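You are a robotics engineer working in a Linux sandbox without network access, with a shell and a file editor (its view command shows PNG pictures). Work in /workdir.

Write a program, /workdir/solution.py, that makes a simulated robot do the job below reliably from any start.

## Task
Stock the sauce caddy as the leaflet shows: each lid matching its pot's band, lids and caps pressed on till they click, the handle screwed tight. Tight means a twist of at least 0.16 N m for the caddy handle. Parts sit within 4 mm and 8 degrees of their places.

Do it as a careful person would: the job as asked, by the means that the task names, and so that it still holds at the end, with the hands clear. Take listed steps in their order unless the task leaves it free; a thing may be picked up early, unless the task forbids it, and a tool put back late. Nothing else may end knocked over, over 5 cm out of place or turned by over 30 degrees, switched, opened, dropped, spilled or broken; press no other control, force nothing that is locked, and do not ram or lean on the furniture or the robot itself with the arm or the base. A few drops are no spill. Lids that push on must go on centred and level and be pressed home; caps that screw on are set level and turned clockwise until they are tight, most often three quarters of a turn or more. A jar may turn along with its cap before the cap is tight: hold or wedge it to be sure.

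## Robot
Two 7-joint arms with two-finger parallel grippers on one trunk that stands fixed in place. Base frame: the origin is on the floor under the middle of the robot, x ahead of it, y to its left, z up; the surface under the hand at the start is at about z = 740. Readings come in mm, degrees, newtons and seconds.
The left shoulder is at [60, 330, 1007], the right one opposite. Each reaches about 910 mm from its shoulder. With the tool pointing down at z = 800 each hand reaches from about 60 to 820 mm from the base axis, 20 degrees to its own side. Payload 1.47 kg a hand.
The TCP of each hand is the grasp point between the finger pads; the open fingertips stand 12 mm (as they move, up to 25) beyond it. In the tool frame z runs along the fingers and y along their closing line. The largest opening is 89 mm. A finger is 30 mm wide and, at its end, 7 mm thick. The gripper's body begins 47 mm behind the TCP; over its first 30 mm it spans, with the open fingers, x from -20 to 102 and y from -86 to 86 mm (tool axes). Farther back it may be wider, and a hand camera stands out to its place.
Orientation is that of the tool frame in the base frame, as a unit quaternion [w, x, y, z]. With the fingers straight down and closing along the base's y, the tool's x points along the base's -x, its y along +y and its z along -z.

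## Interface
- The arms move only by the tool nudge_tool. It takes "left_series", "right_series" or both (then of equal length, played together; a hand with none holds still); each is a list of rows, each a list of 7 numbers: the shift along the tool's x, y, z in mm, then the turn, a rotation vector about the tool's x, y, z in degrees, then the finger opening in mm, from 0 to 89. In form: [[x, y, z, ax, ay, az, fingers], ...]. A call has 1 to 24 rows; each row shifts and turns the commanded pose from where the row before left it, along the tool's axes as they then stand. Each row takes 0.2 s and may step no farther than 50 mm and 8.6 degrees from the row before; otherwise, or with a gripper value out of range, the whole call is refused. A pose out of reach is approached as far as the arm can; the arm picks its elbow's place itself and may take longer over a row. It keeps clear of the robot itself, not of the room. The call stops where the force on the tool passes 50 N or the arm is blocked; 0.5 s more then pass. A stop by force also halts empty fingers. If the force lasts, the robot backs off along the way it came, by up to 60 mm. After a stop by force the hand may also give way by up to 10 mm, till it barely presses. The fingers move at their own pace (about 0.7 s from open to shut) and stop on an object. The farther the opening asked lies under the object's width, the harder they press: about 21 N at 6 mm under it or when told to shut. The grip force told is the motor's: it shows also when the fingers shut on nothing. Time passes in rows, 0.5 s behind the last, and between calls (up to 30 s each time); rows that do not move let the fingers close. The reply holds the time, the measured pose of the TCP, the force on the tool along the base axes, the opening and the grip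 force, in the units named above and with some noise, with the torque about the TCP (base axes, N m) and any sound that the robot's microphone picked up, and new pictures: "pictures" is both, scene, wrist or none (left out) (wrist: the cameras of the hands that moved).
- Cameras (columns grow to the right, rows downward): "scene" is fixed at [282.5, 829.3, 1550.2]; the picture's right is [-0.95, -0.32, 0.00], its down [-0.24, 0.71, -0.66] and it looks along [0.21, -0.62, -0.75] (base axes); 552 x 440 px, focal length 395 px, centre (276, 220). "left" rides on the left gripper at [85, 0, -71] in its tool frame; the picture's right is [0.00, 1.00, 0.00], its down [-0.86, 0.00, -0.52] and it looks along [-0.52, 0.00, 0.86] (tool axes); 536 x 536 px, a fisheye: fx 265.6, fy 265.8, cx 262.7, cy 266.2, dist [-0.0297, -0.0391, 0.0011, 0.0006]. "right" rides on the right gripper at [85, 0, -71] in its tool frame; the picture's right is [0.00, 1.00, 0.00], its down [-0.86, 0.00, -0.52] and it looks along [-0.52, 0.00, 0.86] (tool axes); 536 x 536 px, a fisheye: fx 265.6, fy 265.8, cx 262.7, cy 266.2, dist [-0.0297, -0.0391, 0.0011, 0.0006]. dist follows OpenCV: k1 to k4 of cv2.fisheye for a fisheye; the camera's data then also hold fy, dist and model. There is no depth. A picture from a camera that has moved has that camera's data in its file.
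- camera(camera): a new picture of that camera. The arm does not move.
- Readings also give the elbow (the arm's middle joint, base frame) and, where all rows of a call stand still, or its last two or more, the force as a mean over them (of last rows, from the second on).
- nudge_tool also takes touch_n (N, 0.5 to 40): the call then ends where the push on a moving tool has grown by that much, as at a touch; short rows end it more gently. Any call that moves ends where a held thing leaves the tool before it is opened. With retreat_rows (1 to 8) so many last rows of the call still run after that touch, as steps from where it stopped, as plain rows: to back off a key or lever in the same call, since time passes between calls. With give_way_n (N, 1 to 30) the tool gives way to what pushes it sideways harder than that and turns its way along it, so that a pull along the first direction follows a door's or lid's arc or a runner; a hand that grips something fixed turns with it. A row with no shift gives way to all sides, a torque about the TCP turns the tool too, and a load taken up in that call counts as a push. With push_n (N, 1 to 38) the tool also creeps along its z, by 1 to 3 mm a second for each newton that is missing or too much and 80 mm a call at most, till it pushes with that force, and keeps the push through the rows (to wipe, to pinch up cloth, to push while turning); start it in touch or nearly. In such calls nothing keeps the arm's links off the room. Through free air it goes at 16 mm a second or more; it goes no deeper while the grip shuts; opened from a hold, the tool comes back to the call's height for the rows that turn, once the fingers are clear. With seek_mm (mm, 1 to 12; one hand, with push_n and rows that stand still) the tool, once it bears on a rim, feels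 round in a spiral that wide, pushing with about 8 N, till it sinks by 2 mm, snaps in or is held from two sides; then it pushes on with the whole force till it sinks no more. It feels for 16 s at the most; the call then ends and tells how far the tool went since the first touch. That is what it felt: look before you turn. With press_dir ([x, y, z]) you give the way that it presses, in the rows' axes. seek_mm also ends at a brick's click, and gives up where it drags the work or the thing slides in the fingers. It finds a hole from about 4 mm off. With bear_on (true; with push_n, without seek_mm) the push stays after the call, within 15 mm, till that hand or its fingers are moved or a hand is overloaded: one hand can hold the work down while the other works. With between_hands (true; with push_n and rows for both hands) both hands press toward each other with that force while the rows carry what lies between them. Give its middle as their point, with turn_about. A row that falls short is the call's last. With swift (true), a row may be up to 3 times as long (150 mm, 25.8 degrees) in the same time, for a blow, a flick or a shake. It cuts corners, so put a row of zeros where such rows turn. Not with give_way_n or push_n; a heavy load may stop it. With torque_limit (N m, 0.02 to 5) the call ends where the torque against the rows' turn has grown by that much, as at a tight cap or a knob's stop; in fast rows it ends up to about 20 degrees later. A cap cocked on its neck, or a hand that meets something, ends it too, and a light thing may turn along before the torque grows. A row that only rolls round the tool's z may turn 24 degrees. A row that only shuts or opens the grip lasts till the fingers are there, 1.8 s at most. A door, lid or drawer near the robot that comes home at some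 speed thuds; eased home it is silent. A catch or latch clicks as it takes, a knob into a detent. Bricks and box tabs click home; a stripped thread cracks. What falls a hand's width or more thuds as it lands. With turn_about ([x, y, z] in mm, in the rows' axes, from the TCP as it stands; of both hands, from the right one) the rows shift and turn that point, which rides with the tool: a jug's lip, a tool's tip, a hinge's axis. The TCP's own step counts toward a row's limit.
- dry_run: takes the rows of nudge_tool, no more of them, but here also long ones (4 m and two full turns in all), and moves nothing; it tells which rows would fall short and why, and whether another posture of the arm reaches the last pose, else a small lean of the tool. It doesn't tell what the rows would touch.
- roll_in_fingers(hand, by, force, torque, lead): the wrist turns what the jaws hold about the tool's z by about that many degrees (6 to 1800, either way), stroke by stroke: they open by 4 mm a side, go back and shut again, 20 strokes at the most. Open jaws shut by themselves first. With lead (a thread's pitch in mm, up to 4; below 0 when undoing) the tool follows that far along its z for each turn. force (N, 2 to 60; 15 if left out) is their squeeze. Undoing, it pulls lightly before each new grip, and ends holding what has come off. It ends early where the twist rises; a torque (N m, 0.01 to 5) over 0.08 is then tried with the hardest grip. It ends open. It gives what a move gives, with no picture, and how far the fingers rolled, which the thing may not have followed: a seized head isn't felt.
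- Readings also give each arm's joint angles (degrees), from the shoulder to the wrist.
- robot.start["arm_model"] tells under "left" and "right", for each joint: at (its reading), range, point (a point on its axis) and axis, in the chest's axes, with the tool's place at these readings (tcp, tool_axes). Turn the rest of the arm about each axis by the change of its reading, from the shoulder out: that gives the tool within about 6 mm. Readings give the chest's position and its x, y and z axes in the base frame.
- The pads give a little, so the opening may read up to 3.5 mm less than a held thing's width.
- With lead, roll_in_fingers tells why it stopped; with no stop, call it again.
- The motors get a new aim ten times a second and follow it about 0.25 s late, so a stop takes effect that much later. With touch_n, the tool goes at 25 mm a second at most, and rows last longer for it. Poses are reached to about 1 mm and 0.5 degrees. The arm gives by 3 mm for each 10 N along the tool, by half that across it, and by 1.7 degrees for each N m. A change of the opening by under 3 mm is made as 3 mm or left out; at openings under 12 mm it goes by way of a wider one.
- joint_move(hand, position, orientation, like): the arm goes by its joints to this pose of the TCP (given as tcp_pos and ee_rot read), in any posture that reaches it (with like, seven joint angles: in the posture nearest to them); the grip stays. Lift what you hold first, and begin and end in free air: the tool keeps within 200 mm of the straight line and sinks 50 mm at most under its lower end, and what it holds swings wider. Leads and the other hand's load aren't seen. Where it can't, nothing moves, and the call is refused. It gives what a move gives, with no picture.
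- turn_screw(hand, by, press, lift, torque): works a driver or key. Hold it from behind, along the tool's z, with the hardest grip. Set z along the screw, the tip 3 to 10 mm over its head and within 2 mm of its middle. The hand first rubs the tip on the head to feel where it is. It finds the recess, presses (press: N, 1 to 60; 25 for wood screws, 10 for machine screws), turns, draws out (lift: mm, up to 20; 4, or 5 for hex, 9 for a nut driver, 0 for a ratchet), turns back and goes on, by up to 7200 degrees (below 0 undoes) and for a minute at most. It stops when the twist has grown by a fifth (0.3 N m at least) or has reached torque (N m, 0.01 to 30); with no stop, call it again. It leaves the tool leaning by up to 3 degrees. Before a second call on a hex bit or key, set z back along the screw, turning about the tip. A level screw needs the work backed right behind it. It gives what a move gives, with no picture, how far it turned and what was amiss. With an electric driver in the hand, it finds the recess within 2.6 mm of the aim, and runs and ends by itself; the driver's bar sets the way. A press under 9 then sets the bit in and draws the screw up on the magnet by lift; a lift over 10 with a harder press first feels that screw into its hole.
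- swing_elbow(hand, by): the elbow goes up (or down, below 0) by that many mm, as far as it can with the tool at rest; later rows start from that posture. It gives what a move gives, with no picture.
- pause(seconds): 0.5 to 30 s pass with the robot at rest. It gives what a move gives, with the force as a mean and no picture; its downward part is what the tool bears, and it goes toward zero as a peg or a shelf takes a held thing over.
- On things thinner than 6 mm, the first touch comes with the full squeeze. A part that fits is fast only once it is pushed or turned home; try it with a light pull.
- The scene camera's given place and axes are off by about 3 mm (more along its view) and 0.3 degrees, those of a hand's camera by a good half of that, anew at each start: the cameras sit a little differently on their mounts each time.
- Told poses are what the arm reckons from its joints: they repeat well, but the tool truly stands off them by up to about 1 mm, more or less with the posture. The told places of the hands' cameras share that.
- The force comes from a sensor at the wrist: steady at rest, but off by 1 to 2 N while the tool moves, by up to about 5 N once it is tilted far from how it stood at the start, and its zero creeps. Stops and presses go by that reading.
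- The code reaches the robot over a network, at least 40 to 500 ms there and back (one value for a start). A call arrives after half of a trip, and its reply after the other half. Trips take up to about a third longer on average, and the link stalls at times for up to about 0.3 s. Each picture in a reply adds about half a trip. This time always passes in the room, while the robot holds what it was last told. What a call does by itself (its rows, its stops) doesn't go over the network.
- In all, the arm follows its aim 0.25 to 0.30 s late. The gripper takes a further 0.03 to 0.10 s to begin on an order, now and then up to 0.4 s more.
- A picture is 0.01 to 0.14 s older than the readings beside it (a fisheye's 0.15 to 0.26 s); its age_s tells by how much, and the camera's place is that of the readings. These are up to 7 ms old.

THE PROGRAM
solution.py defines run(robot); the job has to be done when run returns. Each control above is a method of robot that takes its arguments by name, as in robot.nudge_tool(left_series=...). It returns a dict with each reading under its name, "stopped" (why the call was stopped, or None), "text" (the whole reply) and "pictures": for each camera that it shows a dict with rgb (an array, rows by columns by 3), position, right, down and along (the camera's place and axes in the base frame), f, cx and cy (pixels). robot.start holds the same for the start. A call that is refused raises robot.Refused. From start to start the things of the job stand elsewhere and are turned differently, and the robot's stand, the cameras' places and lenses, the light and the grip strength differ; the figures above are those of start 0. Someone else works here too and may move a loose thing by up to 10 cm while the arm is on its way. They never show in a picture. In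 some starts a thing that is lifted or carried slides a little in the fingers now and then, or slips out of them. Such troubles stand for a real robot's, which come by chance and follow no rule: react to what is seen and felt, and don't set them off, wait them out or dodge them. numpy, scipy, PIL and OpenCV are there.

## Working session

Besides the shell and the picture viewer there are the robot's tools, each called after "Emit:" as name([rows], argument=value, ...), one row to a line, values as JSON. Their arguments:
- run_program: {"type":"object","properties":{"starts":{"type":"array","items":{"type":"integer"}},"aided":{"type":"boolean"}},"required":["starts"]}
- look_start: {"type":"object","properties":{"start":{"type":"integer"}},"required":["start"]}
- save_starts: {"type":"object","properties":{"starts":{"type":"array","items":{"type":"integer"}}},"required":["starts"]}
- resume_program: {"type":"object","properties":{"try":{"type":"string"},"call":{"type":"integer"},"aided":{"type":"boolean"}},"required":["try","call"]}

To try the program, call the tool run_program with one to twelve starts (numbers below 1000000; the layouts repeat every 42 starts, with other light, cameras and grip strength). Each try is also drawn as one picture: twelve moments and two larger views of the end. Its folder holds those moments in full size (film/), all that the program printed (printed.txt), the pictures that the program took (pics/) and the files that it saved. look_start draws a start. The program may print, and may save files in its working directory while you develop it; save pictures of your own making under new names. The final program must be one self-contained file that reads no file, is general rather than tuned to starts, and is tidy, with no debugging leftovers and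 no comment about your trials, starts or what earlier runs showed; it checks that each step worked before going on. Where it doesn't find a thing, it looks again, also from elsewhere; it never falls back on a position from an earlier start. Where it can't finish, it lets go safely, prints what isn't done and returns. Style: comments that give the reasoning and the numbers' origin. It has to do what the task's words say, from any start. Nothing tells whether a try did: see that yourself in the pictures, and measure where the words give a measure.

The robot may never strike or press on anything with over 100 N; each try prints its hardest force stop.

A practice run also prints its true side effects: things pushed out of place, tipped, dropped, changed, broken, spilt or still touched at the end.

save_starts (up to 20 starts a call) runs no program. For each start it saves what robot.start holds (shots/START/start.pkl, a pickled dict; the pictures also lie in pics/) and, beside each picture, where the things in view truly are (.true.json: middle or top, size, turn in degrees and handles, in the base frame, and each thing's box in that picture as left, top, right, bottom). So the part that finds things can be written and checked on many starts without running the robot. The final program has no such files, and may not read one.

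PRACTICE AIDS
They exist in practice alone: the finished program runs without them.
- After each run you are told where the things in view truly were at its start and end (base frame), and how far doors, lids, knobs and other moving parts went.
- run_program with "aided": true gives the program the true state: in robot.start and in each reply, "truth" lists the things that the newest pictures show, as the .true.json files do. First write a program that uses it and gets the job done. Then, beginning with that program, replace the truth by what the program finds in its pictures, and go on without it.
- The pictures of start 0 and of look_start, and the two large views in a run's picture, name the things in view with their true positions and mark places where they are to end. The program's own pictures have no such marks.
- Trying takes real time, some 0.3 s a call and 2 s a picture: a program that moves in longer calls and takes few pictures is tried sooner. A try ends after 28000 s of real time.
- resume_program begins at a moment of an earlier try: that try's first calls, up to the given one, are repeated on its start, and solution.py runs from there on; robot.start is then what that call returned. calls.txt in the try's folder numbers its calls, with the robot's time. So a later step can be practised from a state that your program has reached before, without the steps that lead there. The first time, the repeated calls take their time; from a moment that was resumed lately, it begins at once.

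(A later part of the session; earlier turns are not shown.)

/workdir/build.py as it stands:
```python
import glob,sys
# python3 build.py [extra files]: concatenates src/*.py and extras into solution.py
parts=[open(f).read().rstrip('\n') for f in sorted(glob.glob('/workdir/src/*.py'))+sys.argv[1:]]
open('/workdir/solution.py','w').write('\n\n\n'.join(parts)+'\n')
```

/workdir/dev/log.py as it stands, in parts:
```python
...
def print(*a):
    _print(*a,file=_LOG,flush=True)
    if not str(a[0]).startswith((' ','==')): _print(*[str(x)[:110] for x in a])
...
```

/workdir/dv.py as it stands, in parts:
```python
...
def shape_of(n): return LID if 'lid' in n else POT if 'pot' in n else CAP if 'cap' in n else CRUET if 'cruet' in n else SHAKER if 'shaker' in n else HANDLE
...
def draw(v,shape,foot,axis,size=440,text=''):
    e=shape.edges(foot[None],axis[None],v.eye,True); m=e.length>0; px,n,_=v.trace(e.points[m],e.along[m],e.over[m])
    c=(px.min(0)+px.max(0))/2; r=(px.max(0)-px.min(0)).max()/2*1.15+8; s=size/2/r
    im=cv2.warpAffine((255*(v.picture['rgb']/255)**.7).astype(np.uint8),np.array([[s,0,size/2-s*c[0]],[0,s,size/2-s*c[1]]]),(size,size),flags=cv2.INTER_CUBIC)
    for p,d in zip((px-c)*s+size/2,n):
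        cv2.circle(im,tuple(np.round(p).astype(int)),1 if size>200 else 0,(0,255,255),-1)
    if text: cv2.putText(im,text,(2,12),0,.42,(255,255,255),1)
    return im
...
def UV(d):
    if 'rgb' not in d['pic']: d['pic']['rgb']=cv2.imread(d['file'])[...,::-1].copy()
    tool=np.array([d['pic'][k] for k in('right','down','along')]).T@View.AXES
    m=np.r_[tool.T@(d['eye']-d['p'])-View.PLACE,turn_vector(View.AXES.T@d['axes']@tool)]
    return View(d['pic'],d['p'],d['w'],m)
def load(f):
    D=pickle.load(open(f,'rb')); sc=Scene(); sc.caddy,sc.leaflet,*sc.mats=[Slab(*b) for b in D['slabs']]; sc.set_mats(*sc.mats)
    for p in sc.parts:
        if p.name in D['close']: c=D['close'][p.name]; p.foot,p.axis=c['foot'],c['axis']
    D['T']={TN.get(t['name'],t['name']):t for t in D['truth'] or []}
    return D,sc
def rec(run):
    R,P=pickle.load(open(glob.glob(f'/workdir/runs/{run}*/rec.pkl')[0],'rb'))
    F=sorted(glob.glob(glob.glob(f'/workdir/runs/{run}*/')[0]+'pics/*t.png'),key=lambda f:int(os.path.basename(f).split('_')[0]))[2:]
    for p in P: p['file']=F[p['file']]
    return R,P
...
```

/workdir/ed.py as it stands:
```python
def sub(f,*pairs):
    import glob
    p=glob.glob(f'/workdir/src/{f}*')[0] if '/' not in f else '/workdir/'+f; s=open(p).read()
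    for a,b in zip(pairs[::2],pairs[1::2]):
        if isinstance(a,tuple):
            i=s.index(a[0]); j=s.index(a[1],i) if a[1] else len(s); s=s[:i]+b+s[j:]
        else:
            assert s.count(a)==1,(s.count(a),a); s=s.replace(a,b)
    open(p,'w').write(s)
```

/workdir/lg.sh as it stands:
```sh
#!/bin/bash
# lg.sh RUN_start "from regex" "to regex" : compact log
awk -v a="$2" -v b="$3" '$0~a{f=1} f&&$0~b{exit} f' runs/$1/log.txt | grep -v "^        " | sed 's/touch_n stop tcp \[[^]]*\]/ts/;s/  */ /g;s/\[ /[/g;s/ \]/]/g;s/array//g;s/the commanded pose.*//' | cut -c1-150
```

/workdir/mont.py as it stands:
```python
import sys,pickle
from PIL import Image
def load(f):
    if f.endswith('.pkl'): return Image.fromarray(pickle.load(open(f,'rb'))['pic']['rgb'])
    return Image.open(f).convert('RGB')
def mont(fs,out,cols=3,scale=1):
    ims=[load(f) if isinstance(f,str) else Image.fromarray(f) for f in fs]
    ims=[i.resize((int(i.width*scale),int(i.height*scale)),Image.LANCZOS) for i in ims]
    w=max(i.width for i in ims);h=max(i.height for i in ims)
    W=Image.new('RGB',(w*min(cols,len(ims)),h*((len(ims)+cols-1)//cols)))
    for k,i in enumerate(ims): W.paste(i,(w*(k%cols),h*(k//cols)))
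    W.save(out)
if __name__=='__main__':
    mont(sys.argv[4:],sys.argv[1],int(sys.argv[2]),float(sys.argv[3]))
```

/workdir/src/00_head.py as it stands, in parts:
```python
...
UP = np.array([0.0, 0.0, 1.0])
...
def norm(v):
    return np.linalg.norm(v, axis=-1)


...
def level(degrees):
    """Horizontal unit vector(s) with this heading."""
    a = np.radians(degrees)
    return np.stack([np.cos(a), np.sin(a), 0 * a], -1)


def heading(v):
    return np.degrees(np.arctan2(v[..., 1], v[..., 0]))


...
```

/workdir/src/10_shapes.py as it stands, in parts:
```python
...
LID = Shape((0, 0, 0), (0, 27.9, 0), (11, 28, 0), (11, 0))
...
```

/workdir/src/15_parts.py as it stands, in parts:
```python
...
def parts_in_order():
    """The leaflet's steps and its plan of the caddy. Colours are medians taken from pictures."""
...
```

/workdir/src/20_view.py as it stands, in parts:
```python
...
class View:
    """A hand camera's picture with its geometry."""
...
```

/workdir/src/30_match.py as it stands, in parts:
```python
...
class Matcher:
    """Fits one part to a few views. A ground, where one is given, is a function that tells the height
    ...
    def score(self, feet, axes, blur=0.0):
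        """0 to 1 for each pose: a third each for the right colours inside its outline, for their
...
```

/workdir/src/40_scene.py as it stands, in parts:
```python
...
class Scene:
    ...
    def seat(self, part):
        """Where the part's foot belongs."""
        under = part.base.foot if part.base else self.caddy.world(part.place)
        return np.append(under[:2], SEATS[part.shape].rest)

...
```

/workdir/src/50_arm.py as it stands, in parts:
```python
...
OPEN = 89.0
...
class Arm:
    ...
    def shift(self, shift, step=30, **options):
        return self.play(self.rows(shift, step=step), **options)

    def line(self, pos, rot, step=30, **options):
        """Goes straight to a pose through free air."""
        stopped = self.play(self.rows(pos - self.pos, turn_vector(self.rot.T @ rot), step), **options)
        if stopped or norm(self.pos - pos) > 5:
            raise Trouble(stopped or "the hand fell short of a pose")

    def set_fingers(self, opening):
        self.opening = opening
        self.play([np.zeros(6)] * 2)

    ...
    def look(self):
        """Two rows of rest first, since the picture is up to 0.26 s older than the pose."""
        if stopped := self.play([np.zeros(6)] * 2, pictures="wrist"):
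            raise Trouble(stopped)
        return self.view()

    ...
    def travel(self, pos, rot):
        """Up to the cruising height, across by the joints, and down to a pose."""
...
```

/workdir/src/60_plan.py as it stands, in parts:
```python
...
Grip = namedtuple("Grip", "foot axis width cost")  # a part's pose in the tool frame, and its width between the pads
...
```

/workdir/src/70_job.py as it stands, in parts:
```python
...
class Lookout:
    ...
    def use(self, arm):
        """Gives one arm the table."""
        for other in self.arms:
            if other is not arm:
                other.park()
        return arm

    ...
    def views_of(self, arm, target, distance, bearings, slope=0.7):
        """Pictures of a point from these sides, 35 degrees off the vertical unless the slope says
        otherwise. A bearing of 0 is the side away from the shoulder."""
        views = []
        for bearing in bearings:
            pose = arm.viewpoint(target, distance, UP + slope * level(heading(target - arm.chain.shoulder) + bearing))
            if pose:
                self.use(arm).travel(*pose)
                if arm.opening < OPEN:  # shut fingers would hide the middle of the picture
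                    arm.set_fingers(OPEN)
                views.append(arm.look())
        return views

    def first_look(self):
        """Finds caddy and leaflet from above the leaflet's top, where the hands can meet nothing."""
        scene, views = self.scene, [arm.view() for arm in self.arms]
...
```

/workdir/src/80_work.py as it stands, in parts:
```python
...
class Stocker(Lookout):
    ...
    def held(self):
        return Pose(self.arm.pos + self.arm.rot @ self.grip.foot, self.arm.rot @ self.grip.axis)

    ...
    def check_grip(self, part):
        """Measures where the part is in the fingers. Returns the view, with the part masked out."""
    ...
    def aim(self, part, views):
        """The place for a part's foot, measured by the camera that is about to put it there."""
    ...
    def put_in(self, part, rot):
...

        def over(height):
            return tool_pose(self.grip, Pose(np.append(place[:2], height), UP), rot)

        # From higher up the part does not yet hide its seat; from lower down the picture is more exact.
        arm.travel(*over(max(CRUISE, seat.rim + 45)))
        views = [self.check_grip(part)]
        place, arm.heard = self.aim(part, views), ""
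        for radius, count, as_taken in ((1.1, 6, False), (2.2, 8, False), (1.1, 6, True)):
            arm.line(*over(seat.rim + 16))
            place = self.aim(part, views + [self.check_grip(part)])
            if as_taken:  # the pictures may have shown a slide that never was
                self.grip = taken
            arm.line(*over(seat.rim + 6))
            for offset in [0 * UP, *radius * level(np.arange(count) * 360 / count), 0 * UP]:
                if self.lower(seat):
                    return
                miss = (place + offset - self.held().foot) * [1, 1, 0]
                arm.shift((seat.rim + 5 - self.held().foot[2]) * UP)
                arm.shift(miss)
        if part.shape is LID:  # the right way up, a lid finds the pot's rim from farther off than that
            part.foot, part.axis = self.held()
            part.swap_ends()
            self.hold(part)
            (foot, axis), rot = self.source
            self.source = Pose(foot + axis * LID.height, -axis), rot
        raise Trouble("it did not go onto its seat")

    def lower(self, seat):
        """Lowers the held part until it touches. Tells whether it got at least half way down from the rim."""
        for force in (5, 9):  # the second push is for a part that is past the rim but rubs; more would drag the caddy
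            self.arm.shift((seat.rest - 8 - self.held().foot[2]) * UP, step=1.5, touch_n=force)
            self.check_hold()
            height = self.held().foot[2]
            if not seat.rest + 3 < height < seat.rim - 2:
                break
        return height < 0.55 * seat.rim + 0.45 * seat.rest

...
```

```bash
cd /workdir && cat t23.py t25.py; cat src/30_match.py | sed -n 1,110p
```

```text
# true in-hand offsets: prints grips where belief before/after differs from truth
from dv import *
for d in sorted(sum([glob.glob(f'runs/{a}*/rec.pkl') for a in sys.argv[1:]],[])):
    R,P=pickle.load(open(d,'rb')); n=0
    for k,r in enumerate(R):
        if r[0]!='grip': continue
        p=P[r[2][0]]; tool=np.array([p['pic'][k] for k in('right','down','along')]).T@View.AXES; h=shape_of(r[1]).height/2; n+=1
        ch=norm(r[3][0]-r[4][0])>2 or angle(r[3][1],r[4][1])>3
        if not r[5]:
            if ch: print(d[9:-8],k,r[1],'d',(r[4][0]-r[3][0]).round(1),round(angle(r[3][1],r[4][1])),'slant',round(90+heading(r[3][1][::2])))
            continue
        e=[(r[5]['centre']-(p['p']+tool@(g[0]+g[1]*h))) for g in r[3:5]]; t=[angle(tool@g[1],UP) for g in r[3:5]]
        if norm(e[0])>3.3 or abs(t[0]-r[5]['tilt'])>3.5 or ch: print(d[9:-8],k,r[1],'true-before',e[0].round(1),'after',e[1].round(1),'tilt',np.round(t),r[5]['tilt'],'slant',round(90+heading(r[3][1][::2])))
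# replay check_grip on recorded grips: prints those that change or differ from truth
from dv import *
from types import SimpleNamespace as NS
for a in sys.argv[1:]:
    run,ks=a.split(':'); R,P=rec(run)
    for k in map(int,ks.split(',')):
        r=R[k]; v=UV(P[r[2][0]]); s=Stocker.__new__(Stocker); s.arm=NS(look=lambda:v,pos=v.tcp,rot=Rotation.from_matrix(v.tool).as_matrix(),width=r[3][2]); s.grip=Grip(*r[3]); p={p.name:p for p in parts_in_order()}[r[1]]
        s.check_grip(p); f,ax=s.held()
        print(run[9:],k,r[1],'d',(s.grip.foot-r[3][0]).round(1),round(angle(s.grip.axis,r[3][1])),r[5] and (r[5]['centre']-f-ax*p.shape.height/2).round(1))
# ---------------------------------------------------------------- finding a part

Sighting = namedtuple("Sighting", "score foot axis")
SEEN, SURE = 0.2, 0.36  # bare table scores about 0.1, a look-alike up to 0.3, and the right part 0.3 to 0.75


class Matcher:
    """Fits one part to a few views. A ground, where one is given, is a function that tells the height
    of what lies under some points; the part is then taken to rest on it."""

    def __init__(self, part, views, others=(), frame=np.eye(3)):
        self.shape, self.views, self.frame, self.layers = part.shape, views, frame, []
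        self.random = np.random.default_rng(0)
        for view in views:
            free = view.free_of(other for other in others if norm(other.middle - view.eye) < norm(part.middle - view.eye))
            layers = np.dstack([view.likeness(rgb) for rgb in part.colours] + [free])
            if self.shape is POT:  # only the chopped contents are grainy, which tells a pot from its lid
                layers[..., 2] *= 0.4 + 0.8 * unpack(view.grain)
            else:
                layers[..., 0] *= 1.1 - 0.8 * unpack(view.grain)
            self.layers.append((layers, free))

    def score(self, feet, axes, blur=0.0):
        """0 to 1 for each pose: a third each for the right colours inside its outline, for their
        ending at the outline, and for edges that run along it. Blur (0 to 1) forgives a few pixels."""
        sums = np.zeros((4, len(feet)))
        for view, (layers, _) in zip(self.views, self.layers):
            near = 1 / norm(feet + axes * self.shape.height / 2 - view.eye) ** 2
            points, area, skins = self.shape.surface(feet, axes, view.eye)
            seen = sample(layers, view.project(points))
            sums[0] += near * np.sum(area * seen[..., -1] * seen[:, np.arange(len(skins)), skins], 1)
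            sums[1] += near * np.sum(area * (0.1 + 0.9 * seen[..., -1]), 1)
            edges = self.shape.edges(feet, axes, view.eye)
            pixels, normals, scale = view.trace(edges.points, edges.along, edges.over)
            behind, ahead = (sample(layers, pixels + side * (1.5 + 2 * blur) * normals) for side in (-1, 1))
            rows, (cos, sin) = np.arange(len(pixels)), normals.T
            change = ((behind - ahead)[rows, edges.behind] * (edges.behind != CLEAR)
                      + (ahead - behind)[rows, edges.ahead] * (edges.ahead != CLEAR))
            line = np.sum(sample(view.lines, pixels).reshape(-1, 2, 2).T * np.array([cos * cos - sin * sin, 2 * cos * sin])[:, None], 0)
            value = np.minimum(change, 1) + [1 - blur, blur] @ line * np.where(edges.behind == edges.ahead, 1.6, 1)
            length = edges.length * scale * norm(edges.points - view.eye)
            free = behind[:, -1] * ahead[:, -1]
            sums[2] += near * np.bincount(edges.pose, length * free * value, len(feet))
            sums[3] += near * np.bincount(edges.pose, length * (0.1 + 0.9 * free), len(feet))
        return (sums[0] / (sums[1] + 1e-9) + sums[2] / (sums[3] + 1e-9)) / 3

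    def climb(self, middles, axes, ground=None, keep=5, shift=(5, 5, 5), lean=15, rounds=9):
        """Random ascent in shrinking steps (mm along the frame's axes, degrees) from the best few of the
        given poses. Returns where each ended, the best first."""
        half = self.shape.height / 2

        def judge(middles, axes, blur):
            feet = middles - axes * half
            if ground:
                shell = self.shape.shell(feet, axes)
                feet[:, 2] += (ground(shell) - shell[..., 2]).max(1)
            return self.score(feet, axes, blur), feet + axes * half

        scores, middles = judge(middles, axes, 1)
        chosen = []
        for i in np.argsort(-scores):
            if len(chosen) < keep and all(norm(middles[i] - middles[j]) > 3 * shift[0] or angle(axes[i], axes[j]) > 40
                                          for j in chosen):
                chosen.append(i)
        middles, axes, brood = middles[chosen], axes[chosen], 24
        for size in np.geomspace(1, 0.12, rounds):
            noise = self.random.normal(size=(2, len(chosen), brood, 3)) * size
            noise[:, :, 0] = 0
            noise[1, :, :brood // 3] = 0
            axes = unit(axes[:, None] + np.radians(lean) * noise[1]).reshape(-1, 3)
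            scores, middles = judge((middles[:, None] + noise[0] * shift @ self.frame.T).reshape(-1, 3), axes, size)
            best = scores.reshape(-1, brood).argmax(1) + brood * np.arange(len(chosen))
            scores, middles, axes = scores[best], middles[best], axes[best]
        return [Sighting(scores[i], middles[i] - axes[i] * half, axes[i]) for i in np.argsort(-scores)]

    def blobs(self, grid, likely):
        """Points of a level grid where the views show a patch of one of the part's colours."""
        total, weights = 0, 1e-14
        for view, (layers, _) in zip(self.views, self.layers):
            seen = sample(layers, view.project(grid))
            weight = seen[..., -1:] / norm(grid - view.eye)[..., None] ** 4
            total, weights = total + weight * seen[..., :-1], weights + weight
        spots, width = [], 0.5 * self.shape.radius / norm(grid[1, 0] - grid[0, 0])
        for patch in np.moveaxis(total / weights, -1, 0)[::-1]:
            blob = (gaussian_filter(patch, width) - 0.8 * gaussian_filter(patch, 2.5 * width)) * likely(grid)
            peaks = (blob == cv2.dilate(blob, np.ones((13, 13), np.uint8))) & (blob > 0.25 * blob.max())
            spots += [spot for spot in grid[peaks][np.argsort(-blob[peaks])[:5]]
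                      if all(norm(spot - other) > 15 for other in spots)]
        return spots

    def poses_at(self, spot):
        """Middles and axes of the ways in which the part could stand, lean or lie at a spot."""
        slim = self.shape.height > 4 * self.shape.radius
        lying = level(np.arange(0, 360, 12 if slim else 30))
        axes = np.concatenate([[UP] * 3, lying, unit(lying[::2] + UP)])
        along = np.linspace(-0.42, 0.42, 5 if slim else 3) * self.shape.height
        middles = spot + along[:, None, None] * axes + self.random.normal(size=(len(along), len(axes), 3)) * 2
        return middles.reshape(-1, 3), np.tile(axes, (len(along), 1))

    def polish(self, foot, axis, shift=(5, 5, 2), lean=5):
        """Least squares on the edges, to a fraction of a pixel; shift and lean tell how far the pose may be off."""
        start, sideways, change = (foot, axis), np.array(across(axis)), np.zeros(5)
        prior = np.diag(1 / np.array([*shift, lean, lean]) ** 2)
        half = self.shape.height / 2
        for reach in (3, 2.5, 2, 2):
            rows = []
            for view, (_, free) in zip(self.views, self.layers):
                edges = self.shape.edges(foot[None], axis[None], view.eye, exact=True)
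                pixels, normals, scale = view.trace(edges.points, edges.along, edges.over)
                found, weight = view.seek_edges(pixels, normals, reach, free)
```

```bash
cd /workdir && cat > t26.py <<'E'
# true slide (tool frame) relative to the grip as taken
from dv import *
for d in sorted(sum([glob.glob(f'runs/{a}*/rec.pkl') for a in sys.argv[1:]],[])):
    R,P=pickle.load(open(d,'rb')); g0=None; out=[]
    def flush():
        if out and max(norm(o[1]) for o in out)>3.3: print(d[5:-8],name,'slant',round(90+heading(g0[1][::2])),' '.join(f'{k}:{a.round(1)}/{b[::2].round(1)}' for k,a,b in out[:3]).replace('  ',' '))
    for k,r in enumerate(R):
        if r[0]=='glance': flush(); g0=None; out=[]
        if r[0]!='grip' or not r[5]: continue
        g0=g0 or r[3]; name=r[1]
        p=P[r[2][0]]; tool=np.array([p['pic'][k] for k in('right','down','along')]).T@View.AXES; h=shape_of(r[1]).height/2
        m0=g0[0]+g0[1]*h
        out.append((k,(r[5]['centre']-p['p'])@tool-m0,r[4][0]+r[4][1]*h-m0))
    flush()
E
python3 t26.py 021 022 023 024 026; cat st.py; python3 st.py 024 | tail -30; grep -n "SEATS" -B2 -A6 src/10_shapes.py
```

```text
021_start44 walnut lid slant 24 110:[-142.  433.2  59.4]/[0.5 0.3] 112:[-122.6 432.3  6.4]/[0.5 0.4]
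021_start50 celery pot slant 0 14:[0.6 0.3 3.9]/[0.3 3.5] 16:[ 0.2 -0.1 4.3]/[0.5 3.4]
021_start50 vinegar cruet slant -36 156:[0.9 0.4 0.9]/[-2.3 2.9] 158:[ 2.5 -0.1 3.6]/[0.3 6.4] 160:[2.1 0.4 3.1]/[0.9 6.6]
022_start120 walnut lid slant 0 108:[-278.4 248.6 112. ]/[ 0.1 -0.1] 110:[-279.3 250.1  60.6]/[ 0.1 -0.1]
022_start92 walnut lid slant 0 108:[ 72.9 306.3 112.2]/[ 0.1 -0. ] 110:[ 74. 306.4 58.1]/[ 0.2 -0.1]
023_start106 carrot pot slant 0 7:[ 0.4 -0.5 0.6]/[ 0.1 -0.2] 9:[-0. -0.4 6.5]/[0.7 5.2]
023_start112 walnut pot slant -12 56:[ 0.1 -0.2 3.6]/[0.3 2.7] 58:[ 0.4 -0.2 2.8]/[0.2 2.8]
023_start112 tomato lid slant 0 101:[-4.6 -0.3 1.8]/[-3.6 2. ] 103:[-4. -0.3 2.1]/[-3.6 2.1]
023_start89 walnut lid slant 0 106:[-228.6 248.3 113.6]/[-0. -0.5] 108:[-229.4 249.9  55.8]/[-0. -0.6]
023_start99 walnut lid slant 0 104:[-202.7 212.  112.4]/[-0. -0.1] 106:[-202.3 212.2  59. ]/[ 0. -0.1]
024_start101 carrot lid slant 0 69:[ 0.1 0.3 -7.4]/[ 0.6 -7.2] 71:[-0.6 0.5 -6.7]/[ 0.6 -7.1]
024_start101 tomato lid slant 0 105:[-0.8 0.4 -0.5]/[-0.2 -0.1] 107:[-0.2 0.4 -4.7]/[-0.4 -4. ]
024_start106 onion pot slant 0 27:[0.8 1.6 5.6]/[1.7 4.4] 29:[0.2 1.1 5.2]/[1.7 4.4]
024_start106 onion lid slant 0 81:[-2.2 1.8 -1.8]/[ 1.1 -4.4] 83:[-2.1 1.2 -2.1]/[ 1.1 -4.1]
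024_start106 salt shaker slant 0 117:[ 0.8 -0.7 3.8]/[-1.5 4.6] 119:[ 0.9 -0.2 7.7]/[1. 6.7]
024_start106 vinegar cruet slant 0 155:[-0.  1.4 4.9]/[-1.4 6.9] 157:[0.6 1.4 4.8]/[-1.3 7. ]
024_start87 walnut lid slant 0 108:[ 0.8 1.4 -0.6]/[ 0. -0.2] 110:[ 1.  2. -52.3]/[ 0.1 -0.3]
024_start93 tomato pot slant 0 44:[ 0.8 -0. -0.2]/[ 0. -0.2] 46:[ 1.2 -0.4 6. ]/[0.6 5.8]
024_start96 walnut lid slant 24 110:[-365.1 326.6 -34.9]/[ 0.2 -0.6] 112:[-345.3 323.1 -92.4]/[ 0.4 -1. ]
026_start101 oil cruet slant -36 16:[2.6 0.5 5.5]/[2.6 0.1] 18:[2.4 0. 6.1]/[2.8 0.1] 20:[2.3 0.3 6.2]/[2.3 0.1]
# insertion statistics from logs
import re,sys,glob,numpy as np
num=lambda s:np.array(s.split(),float)
for f in sorted(glob.glob(f'runs/{sys.argv[1]}*/log.txt')):
    out=''
    for l in open(f):
        if l.startswith('=='): w=l.split(); out+=' |'+w[1][:3]+w[2][0]
        if m:=re.match(r'   aim\[\d+\] \[(.*?)\]',l): aim=num(m[1])
        if '   hop' in l: aim=None
        if (m:=re.search(r'(touch_n|seek).*foot \[(.*?)\]',l)) and aim is not None:
            d=num(m[2])-aim; out+=f' {"S" if m[1]=="seek" else ""}{np.hypot(*d[:2]):.1f},{d[2]:.0f}'
    print(f.split('/')[1],out)
024_start101  |carp 0.8,0 |celp 0.5,0 |onip 0.3,0 |garp |garp 0.7,1 |tomp 0.8,0 |walp 2.4,15 1.3,16 1.5,16 2.3,18 1.1,17 0.3,16 0.5,16 0.9,16 3.5,13 3.2,4 |carl 0.3,2 |cell 1.3,3 |onil 0.9,2 |garl 0.6,1 |toml 0.8,1 |wall 0.6,1 |sals 0.3,0 |peps 0.4,1 |oilc |oilc |oilc |oilc |oilc |oilc |vinc 0.5,2 |vinc 0.8,1 |hanc 0.4,2
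024_start106  |carp 0.2,1 |celp 0.1,0 |onip 0.6,5 0.7,5 |garp 0.4,1 |tomp 1.0,0 |walp 0.5,1 |carl 1.0,1 |cell 0.6,1 |onil 1.1,4 1.2,4 |garl 1.2,1 |toml 0.6,1 |wall 0.9,1 |sals 286.9,3 |sals 0.8,0 |peps 0.2,1 |oilc 1.2,2 |vinc 0.3,12 0.6,11 0.2,12 0.2,12 1.5,14 0.6,13 1.3,13 0.9,13 0.6,12 0.7,12 0.7,-1 |oilc 0.7,1 |vinc 0.6,1 |hanc |hanc 1.6,1
024_start112  |carp 0.4,0 |celp 0.7,0 |onip 0.4,0 |garp 0.5,0 |tomp 0.6,0 |walp 0.7,13 0.5,12 0.3,-0 |carl 1.1,1 |cell 0.4,1 |onil 0.5,1 |garl 1.4,1 |toml 1.1,1 |wall 0.7,1 |sals 0.6,0 |peps 0.4,-0 |oilc 0.2,3 0.3,3 |vinc 1.3,12 0.3,-1 |oilc |oilc |oilc 0.2,1 |vinc 0.8,1 |hanc |hanc 0.7,1
024_start114  |carp 1.0,0 |celp 0.1,1 |onip 0.4,0 |garp 0.7,0 |tomp 0.9,0 |walp 0.4,1 |carl 0.9,1 |cell 1.2,1 |onil 0.6,1 |garl 0.9,1 |toml 0.8,1 |wall 0.9,1 |sals 0.7,0 |peps 0.4,14 0.5,13 0.4,0 |oilc 0.6,1 |vinc 0.4,12 1.1,-0 |oilc 0.7,1 |vinc |vinc 0.5,1 |hanc 1.6,2
024_start87  |carp 0.1,0 |celp 0.6,0 |onip 0.6,0 |garp 0.3,0 |tomp |tomp 0.9,0 |walp 1.1,1 |carl 0.8,1 |cell 0.9,1 |onil 0.5,1 |garl 0.2,1 |toml 1.0,2 |wall 0.5,1 |sals 0.7,0 |peps 0.1,0 |oilc 0.1,13 0.2,12 0.3,13 0.3,13 1.2,14 0.9,13 0.9,13 0.9,12 1.3,-0 |vinc 0.3,12 0.6,-0 |oilc 0.9,1 |vinc 1.3,1 |hanc 0.9,2
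024_start93  |carp 0.6,1 |celp 0.4,0 |onip 0.4,1 |garp 0.6,0 |tomp 0.9,1 |walp |walp |walp |walp |walp |walp |carl 0.9,1 |cell 0.4,1 |onil 0.8,1 |garl 0.5,0 |toml 1.2,1 |sals 0.6,1 |peps 0.4,0 |oilc 0.7,13 0.5,12 0.5,12 0.9,-0 |vinc 0.8,-0 |oilc 0.9,1 |vinc 0.7,1 |hanc |hanc |hanc |hanc |hanc |hanc
024_start96  |carp 0.5,0 |celp 0.6,0 |onip 0.5,-0 |garp |garp 0.4,1 |tomp 0.7,13 0.8,0 |walp 0.2,0 |carl 1.0,1 |cell 0.1,1 |onil 0.5,2 |garl 0.9,1 |toml 0.6,1 |wall 0.8,4 0.8,4 |sals 0.5,0 |peps 0.6,-0 |oilc 0.1,2 |vinc |vinc 0.7,12 0.7,-0 |oilc 0.9,1 |vinc 0.6,1 |hanc 1.5,1
129-Seat = namedtuple("Seat", "rim rest")
130-IN_HOLE = Seat(PLATE, HOLE_FLOOR)
131:SEATS = {POT: IN_HOLE, SHAKER: IN_HOLE, CRUET: IN_HOLE, LID: Seat(794, 786.5), CAP: Seat(843, 831.5), HANDLE: Seat(STUD_TOP, 769)}
132-# The radius and height of the circle that marks a part's place on the caddy: its hole, or the stud's flange.
133-RIMS = {POT: (25.1, PLATE - 0.5), SHAKER: (16.6, PLATE - 0.5), CRUET: (20.6, PLATE - 0.5), HANDLE: (13.1, PLATE + 1)}
```

```bash
cd /workdir; cat > t20.py <<'E'
from dv import *
ims=[]
for run,k,d in (('026_start101',18,(2.4,0,6.1)),('021_start50',158,(2.5,0,3.6)),('024_start106',155,(0,0,4.9))):
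    R,P=rec(run); r=R[k]; v=UV(P[r[2][0]]); p={p.name:p for p in parts_in_order()}[r[1]]
    g=Grip(*R[k-2][3]) if R[k-2][0]=='grip' else Grip(*r[3]); T=v.tool
    p.foot,p.axis=v.tcp+T@g.foot,T@g.axis; m=Matcher(p,[v],frame=T)
    print(run,'rows dx -4..6, cols dz -4..10')
    for dx in range(-4,7,2):
        F=np.array([p.foot+T@[dx,0,dz] for dz in range(-4,11,2)]); print((100*m.score(F,np.tile(p.axis,(len(F),1)),0.2)).astype(int))
    ims.append(np.vstack([draw(v,p.shape,p.foot,p.axis),draw(v,p.shape,p.foot+T@d,p.axis)]))
cv2.imwrite('v/a.png',np.hstack(ims)[...,::-1])
E
python3 t20.py
```

```text
Traceback (most recent call last):
  File "/workdir/t20.py", line 4, in <module>
    R,P=rec(run); r=R[k]; v=UV(P[r[2][0]]); p={p.name:p for p in parts_in_order()}[r[1]]
        ~~~^^^^^
  File "/workdir/dv.py", line 36, in rec
    for p in P: p['file']=F[p['file']]
                          ~^^^^^^^^^^^
IndexError: list index out of range
```

View /workdir/v/a.png

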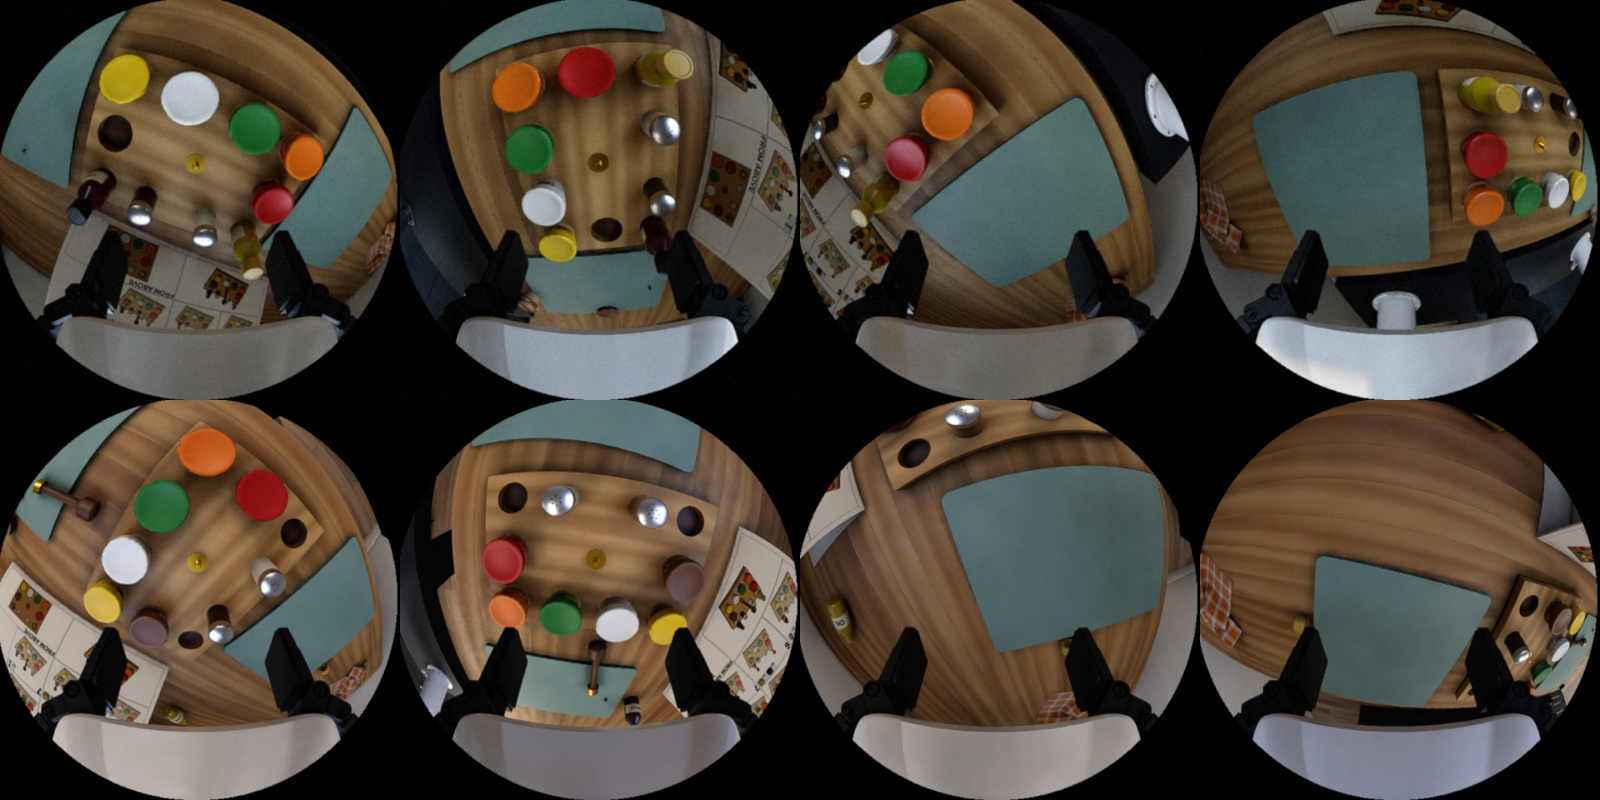

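```bash
cd /workdir && ls runs/026_start101/pics | head -4; ls runs/024_start101/pics | head -8 | tr '\n' ' '; sed -i "s/split('_')\[0\]))\[2:\]/split('_')[0])); F=F[2*('_survey' not in open(glob.glob(f'\/workdir\/runs\/{run}*\/solution.py')[0]).read()):]/" dv.py && python3 t20.py
```

```text
636_left.json
636_left.png
638_left.json
638_left.png
000_left.json 000_left.png 000_right.json 000_right.png 000_scene.json 000_scene.png 004_right.json 004_right.png 026_start101 rows dx -4..6, cols dz -4..10
[17 19 18 17 20 17 18 22]
[18 19 18 22 20 19 24 24]
[18 19 20 21 23 30 35 30]
[16 22 27 29 27 28 23 24]
[20 18 18 18 21 26 23 23]
[11 13 15 17 22 21 23 21]Traceback (most recent call last):
  File "/workdir/t20.py", line 4, in <module>
    R,P=rec(run); r=R[k]; v=UV(P[r[2][0]]); p={p.name:p for p in parts_in_order()}[r[1]]
        ~~~^^^^^
  File "/workdir/dv.py", line 36, in rec
    for p in P: p['file']=F[p['file']]
                          ~^^^^^^^^^^^
TypeError: list indices must be integers or slices, not str
```

View /workdir/v/a.png

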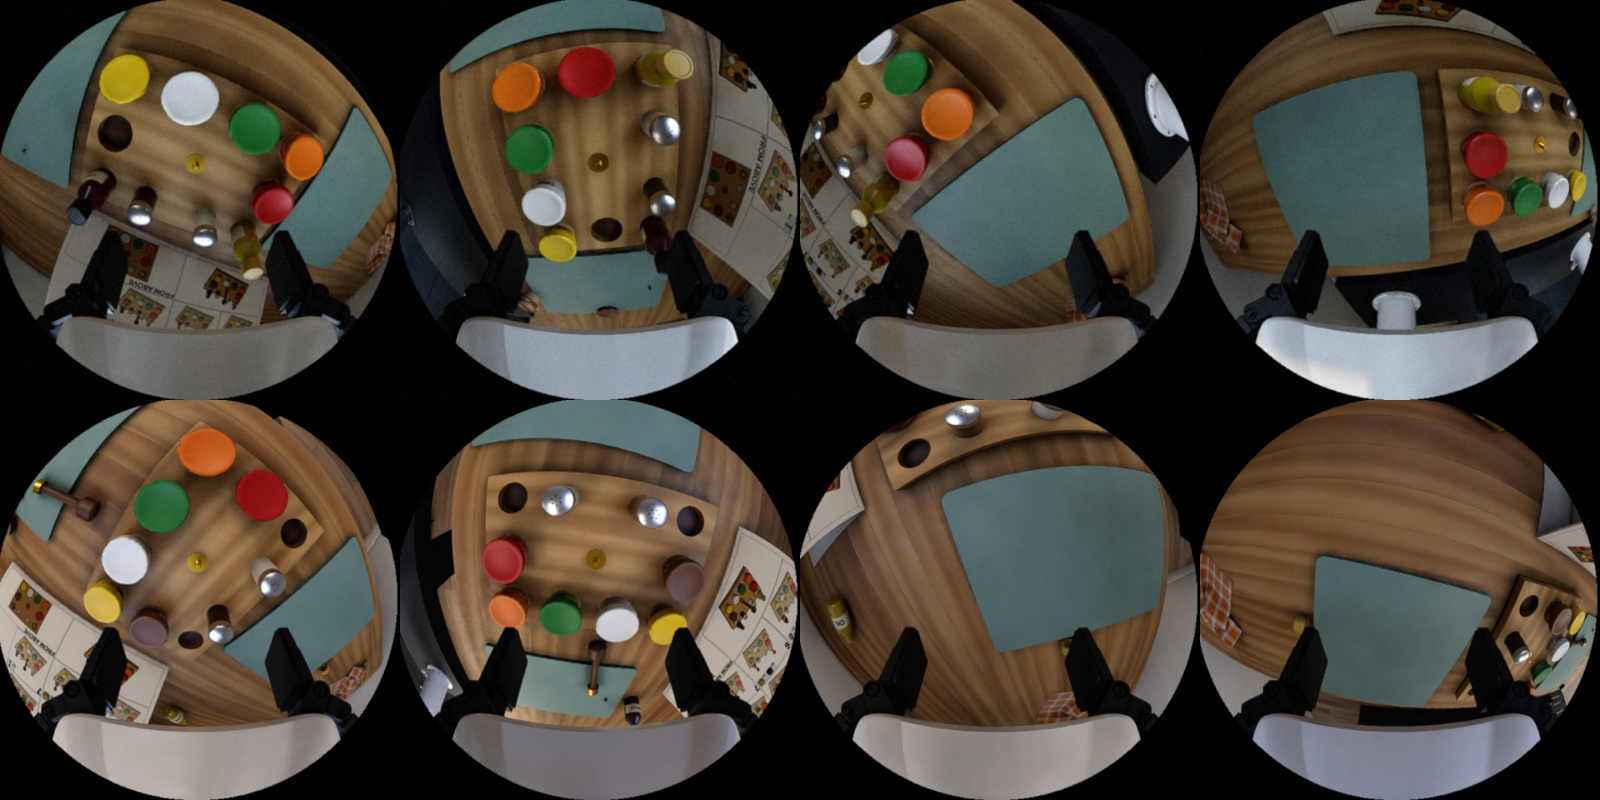

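```bash
cd /workdir && sed -i "s/('021_start50',158,(2.5,0,3.6)),//; s/(2.4,0,6.1)/(0,0,8)/" t20.py && python3 t20.py | tail -7 && grep -n "CRUET = \|^POT = \|^SHAKER = " -A2 src/10_shapes.py; ./lg.sh 024_start87 "== oil cruet" "== vinegar cruet" | cut -c1-110 | tail -n +4;  ./lg.sh 024_start101 "== walnut pot" "== carrot lid" | cut -c1-110 | tail -n +3
```

```text
024_start106 rows dx -4..6, cols dz -4..10
[15 17 13 16 18 20 28 26]
[15 15 16 19 21 29 29 22]
[16 18 21 26 28 28 22 16]
[21 22 26 21 21 22 14 16]
[22 19 16 17 21 16 14 17]
[12 11 13 15 16 12 11 13]
120:POT = Shape((0, 0, 0), (0, 21, 0), (2.5, 22.5, 0), (20.8, 24.4, 1), (33.1, 24.5, 0), (45.8, 23.6, CLEAR), (39.4, 23.3, 2), (39.4, 0))
121-LID = Shape((0, 0, 0), (0, 27.9, 0), (11, 28, 0), (11, 0))
122:SHAKER = Shape((0, 0, 0), (0, 15.3, 0), (50.6, 15.7, CLEAR), (60.5, 15.7, 1), (64.4, 12, 1), (66.3, 6, 1), (66.3, 0))
123:CRUET = Shape((0, 0, 0), (0, 19.6, 0), (62, 19.6, 0), (79.5, 8.6, 0), (94, 8.6, 0), (94, 0))
124-CAP = Shape((15, 0, 1), (15, 10.3, 1), (0, 10.3, 0), (0, 13.1, 0), (17.8, 13.3, 0), (17.8, 0))
125-HANDLE = Shape((0, 0, 1), (0, 11.2, 1), (19.8, 11.2, 1), (19.8, 7, 0), (107.6, 7, 0), (116.5, 15.4, 0), (135.2, 15.4, 0),
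 glance[134] True [0.2 -0.1 0.] err [0.2 -0.3 -0.3] ttilt 90
 touch_n tcp [568.9 610.3 770.5] foot None F [0. 0.7 -0.2] T [-12. 0. 2.] w 50.8
 picked [-17.5 0. 25.2] 54.9 w 39.6
 grip[135] d [-0.6 0.5 -0.6] da [0.2 -0.3 0.3] [-0.4 -0.5 0.4]
 ts foot [288. -101.3 750.6] F [0.2 0.7 -0.7] T [-14. -3. -8.] w 39.6
 refit[136] oil cruet True 0.45->0.54 foot [288.9 -101.2 750.] tilt 0 moved 1.1 err [-0.1 -0.2 0.] ttilt 0
 hop left slant 0 w 39 foot [-0. 0. 58.1] lean 0->0 to None
 glance[138] True [-0.5 0.2 0.] err [-0.6 -0. 0.] ttilt 0
 touch_n tcp [288.7 -100.5 808.1] foot None F [0.2 0.8 -0.5] T [-12. 3. -1.] w 50.8
 picked [0.5 0. 58.4] -0.2 w 39.6
 grip[139] d [-1. 0.2 0.3] da [1.2 -0.1 0.] [-0.8 -0.8 -0.9]
 aim[140] [502.8 240.5 748.] d [-0.3 -0.2 0.] 
 grip[141] d [0.2 0.1 0.] da [-0.1 -0.1 -0.] [-0.1 -0.5 -1.]
 aim[142] [502.8 240.4 748.] d [-0. -0. 0.] 
 ts foot [502.7 240.5 760.7] F [-0.3 0.9 -1.1] T [-13. 6. -1.] w 39.6
 ts foot [502.6 240.5 760.5] F [-0.7 1.1 -0.9] T [-14. 5. -1.] w 39.6
 ts foot [502.7 240.7 760.7] F [-0.1 1.1 -1.3] T [-17. 6. -3.] w 39.6
 ts foot [502.7 240.7 760.6] F [-0.2 1.2 -0.9] T [-17. 4. -2.] w 39.6
 ts foot [504. 240.6 762.1] F [-0.6 0.9 -1.1] T [-14. 2. -1.] w 39.6
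 ts foot [503.5 240.9 761.2] F [-0.4 1.1 -1.1] T [-17. 2. -2.] w 39.6
 ts foot [503.5 241. 761.3] F [-0.4 1. -1.] T [-14. 4. -2.] w 39.6
 ts foot [502.7 241.3 760.1] F [0. 1.2 -1.5] T [-17. 0. -2.] w 39.6
 ts foot [503.6 241.4 747.8] F [-0.7 1.1 -0.3] T [-13. 2. -2.] w 39.6
 glance[143] True [0.4 0.9 -0.] err [-0.9 -0.6 -0.] ttilt 0
 hop left slant 0 w 49 foot [-0. 0. 43.9] lean 20->0 to None
 glance[57] True [0.5 -0.1 0.] err [0.5 0.5 -0.4] ttilt 20
 touch_n tcp [319.6 -195.5 789.3] foot None F [-0.3 0. 0.8] T [1. 0. 0.] w 60.8
 picked [0.7 0. 45.] -0.3 w 48.0
 grip[58] d [-0. -0. -0.4] da [0. 0.1 -0.] [-0.4 -0.1 0.5]
 aim[59] [647.4 164.7 748.] d [-0.1 -0.4 0.] 
 grip[60] d [4.2 -0.7 0.5] da [-4. 2.5 0.2] [2.1 -1.3 2.6]
 aim[61] [647.2 164.7 748.] d [-0.1 0. 0.] 
 ts foot [649.2 163.4 763.] F [2.1 -0.5 0.7] T [-9. -14. 1.] w 48.0
 ts foot [645.9 164.9 764.5] F [-0.1 -0.6 0.6] T [-4. -6. 1.] w 48.0
 ts foot [648.6 164.1 763.8] F [-0.3 -1.9 1.] T [-11. -5. 1.] w 48.0
 ts foot [647.3 167. 766.5] F [0.3 0.2 0.8] T [0. -4. -1.] w 48.0
 ts foot [646.1 164.7 764.6] F [0.1 -1. 1.] T [-8. -4. 0.] w 48.0
 ts foot [647. 164.9 764.4] F [-0.1 -0.1 1.1] T [-9. -2. 1.] w 48.0
 ts foot [646.7 164.6 764.5] F [0. -0.3 0.3] T [-2. -2. 0.] w 48.0
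 ts foot [648.1 164.4 763.9] F [0.6 0.1 0.4] T [-2. -9. 0.] w 48.0
 grip[62] d [-0.4 0. -0.3] da [0.7 0.1 -0.] [2.6 -1.4 2.8]
 aim[63] [647.3 164.6 748.] d [0.1 -0.1 0.] 
 ts foot [650.7 163.8 761.] F [2.8 -0.8 -1.2] T [-5. -18. 1.] w 48.0
 ts foot [650.4 163.7 752.] F [3.2 -1. -0.4] T [-4. -19. 1.] w 48.0
 glance[64] True [-0.7 0.4 0.] err [-0.4 0. -0.1] ttilt 0
```

```bash
cd /workdir && python3 - <<'E'
from ed import sub
sub('80',('        for radius, count, as_taken in','        if part.shape is LID:'),'''        for step, as_taken in ((1.1, False), (2.4, False), (1.6, True)):
            arm.line(*over(seat.rim + 16))
            place = self.aim(part, views + [self.check_grip(part)])
            if as_taken:  # the pictures may have shown a slide that never was
                self.grip = taken
            arm.line(*over(seat.rim + 8))
            if self.feel_for(seat, place, step):
                return
''',
'''    def lower(self, seat):''','''    def feel_for(self, seat, place, step):
        """Taps all round the spot where the held part has got deepest, since its rounded edge lets it
        sink the farther the nearer it is. Tells whether it went in."""
        deepest, bearing, misses = None, 0, 0
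        while not self.lower(seat):
            foot = self.held().foot
            if deepest is None:  # the rim has turned it aside toward the middle
                deepest, bearing = foot, heading(foot - place)
            elif foot[2] < deepest[2] - 0.6:
                deepest, misses = foot, 0
            else:
                bearing, misses = bearing + 135, misses + 1
            self.arm.shift((max(seat.rim - foot[2], 0) + 4) * UP)
            if misses == 8:
                return False
            self.arm.shift((deepest + step * level(bearing) - foot) * [1, 1, 0])
        return True

    def lower(self, seat):''')
sub('70','''            if pose:
                self.use(arm).travel(*pose)
                if arm.opening < OPEN:  # shut fingers would hide the middle of the picture
                    arm.set_fingers(OPEN)
                views.append(arm.look())
''','''            try:
                if pose:
                    self.use(arm).travel(*pose)
                    if arm.opening < OPEN:  # shut fingers would hide the middle of the picture
                        arm.set_fingers(OPEN)
                    views.append(arm.look())
            except Trouble as trouble:
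                print(f"A view was left out: {trouble}")
''')
E
grep -n "def put_in" -A28 src/80_work.py | tail -20; python3 build.py dev/log.py; python3 -c "import solution"
```

```text
111-        views = [self.check_grip(part)]
112-        place, arm.heard = self.aim(part, views), ""
113-        for step, as_taken in ((1.1, False), (2.4, False), (1.6, True)):
114-            arm.line(*over(seat.rim + 16))
115-            place = self.aim(part, views + [self.check_grip(part)])
116-            if as_taken:  # the pictures may have shown a slide that never was
117-                self.grip = taken
118-            arm.line(*over(seat.rim + 8))
119-            if self.feel_for(seat, place, step):
120-                return
121-        if part.shape is LID:  # the right way up, a lid finds the pot's rim from farther off than that
122-            part.foot, part.axis = self.held()
123-            part.swap_ends()
124-            self.hold(part)
125-            (foot, axis), rot = self.source
126-            self.source = Pose(foot + axis * LID.height, -axis), rot
127-        raise Trouble("it did not go onto its seat")
128-
129-    def feel_for(self, seat, place, step):
130-        """Taps all round the spot where the held part has got deepest, since its rounded edge lets it
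```

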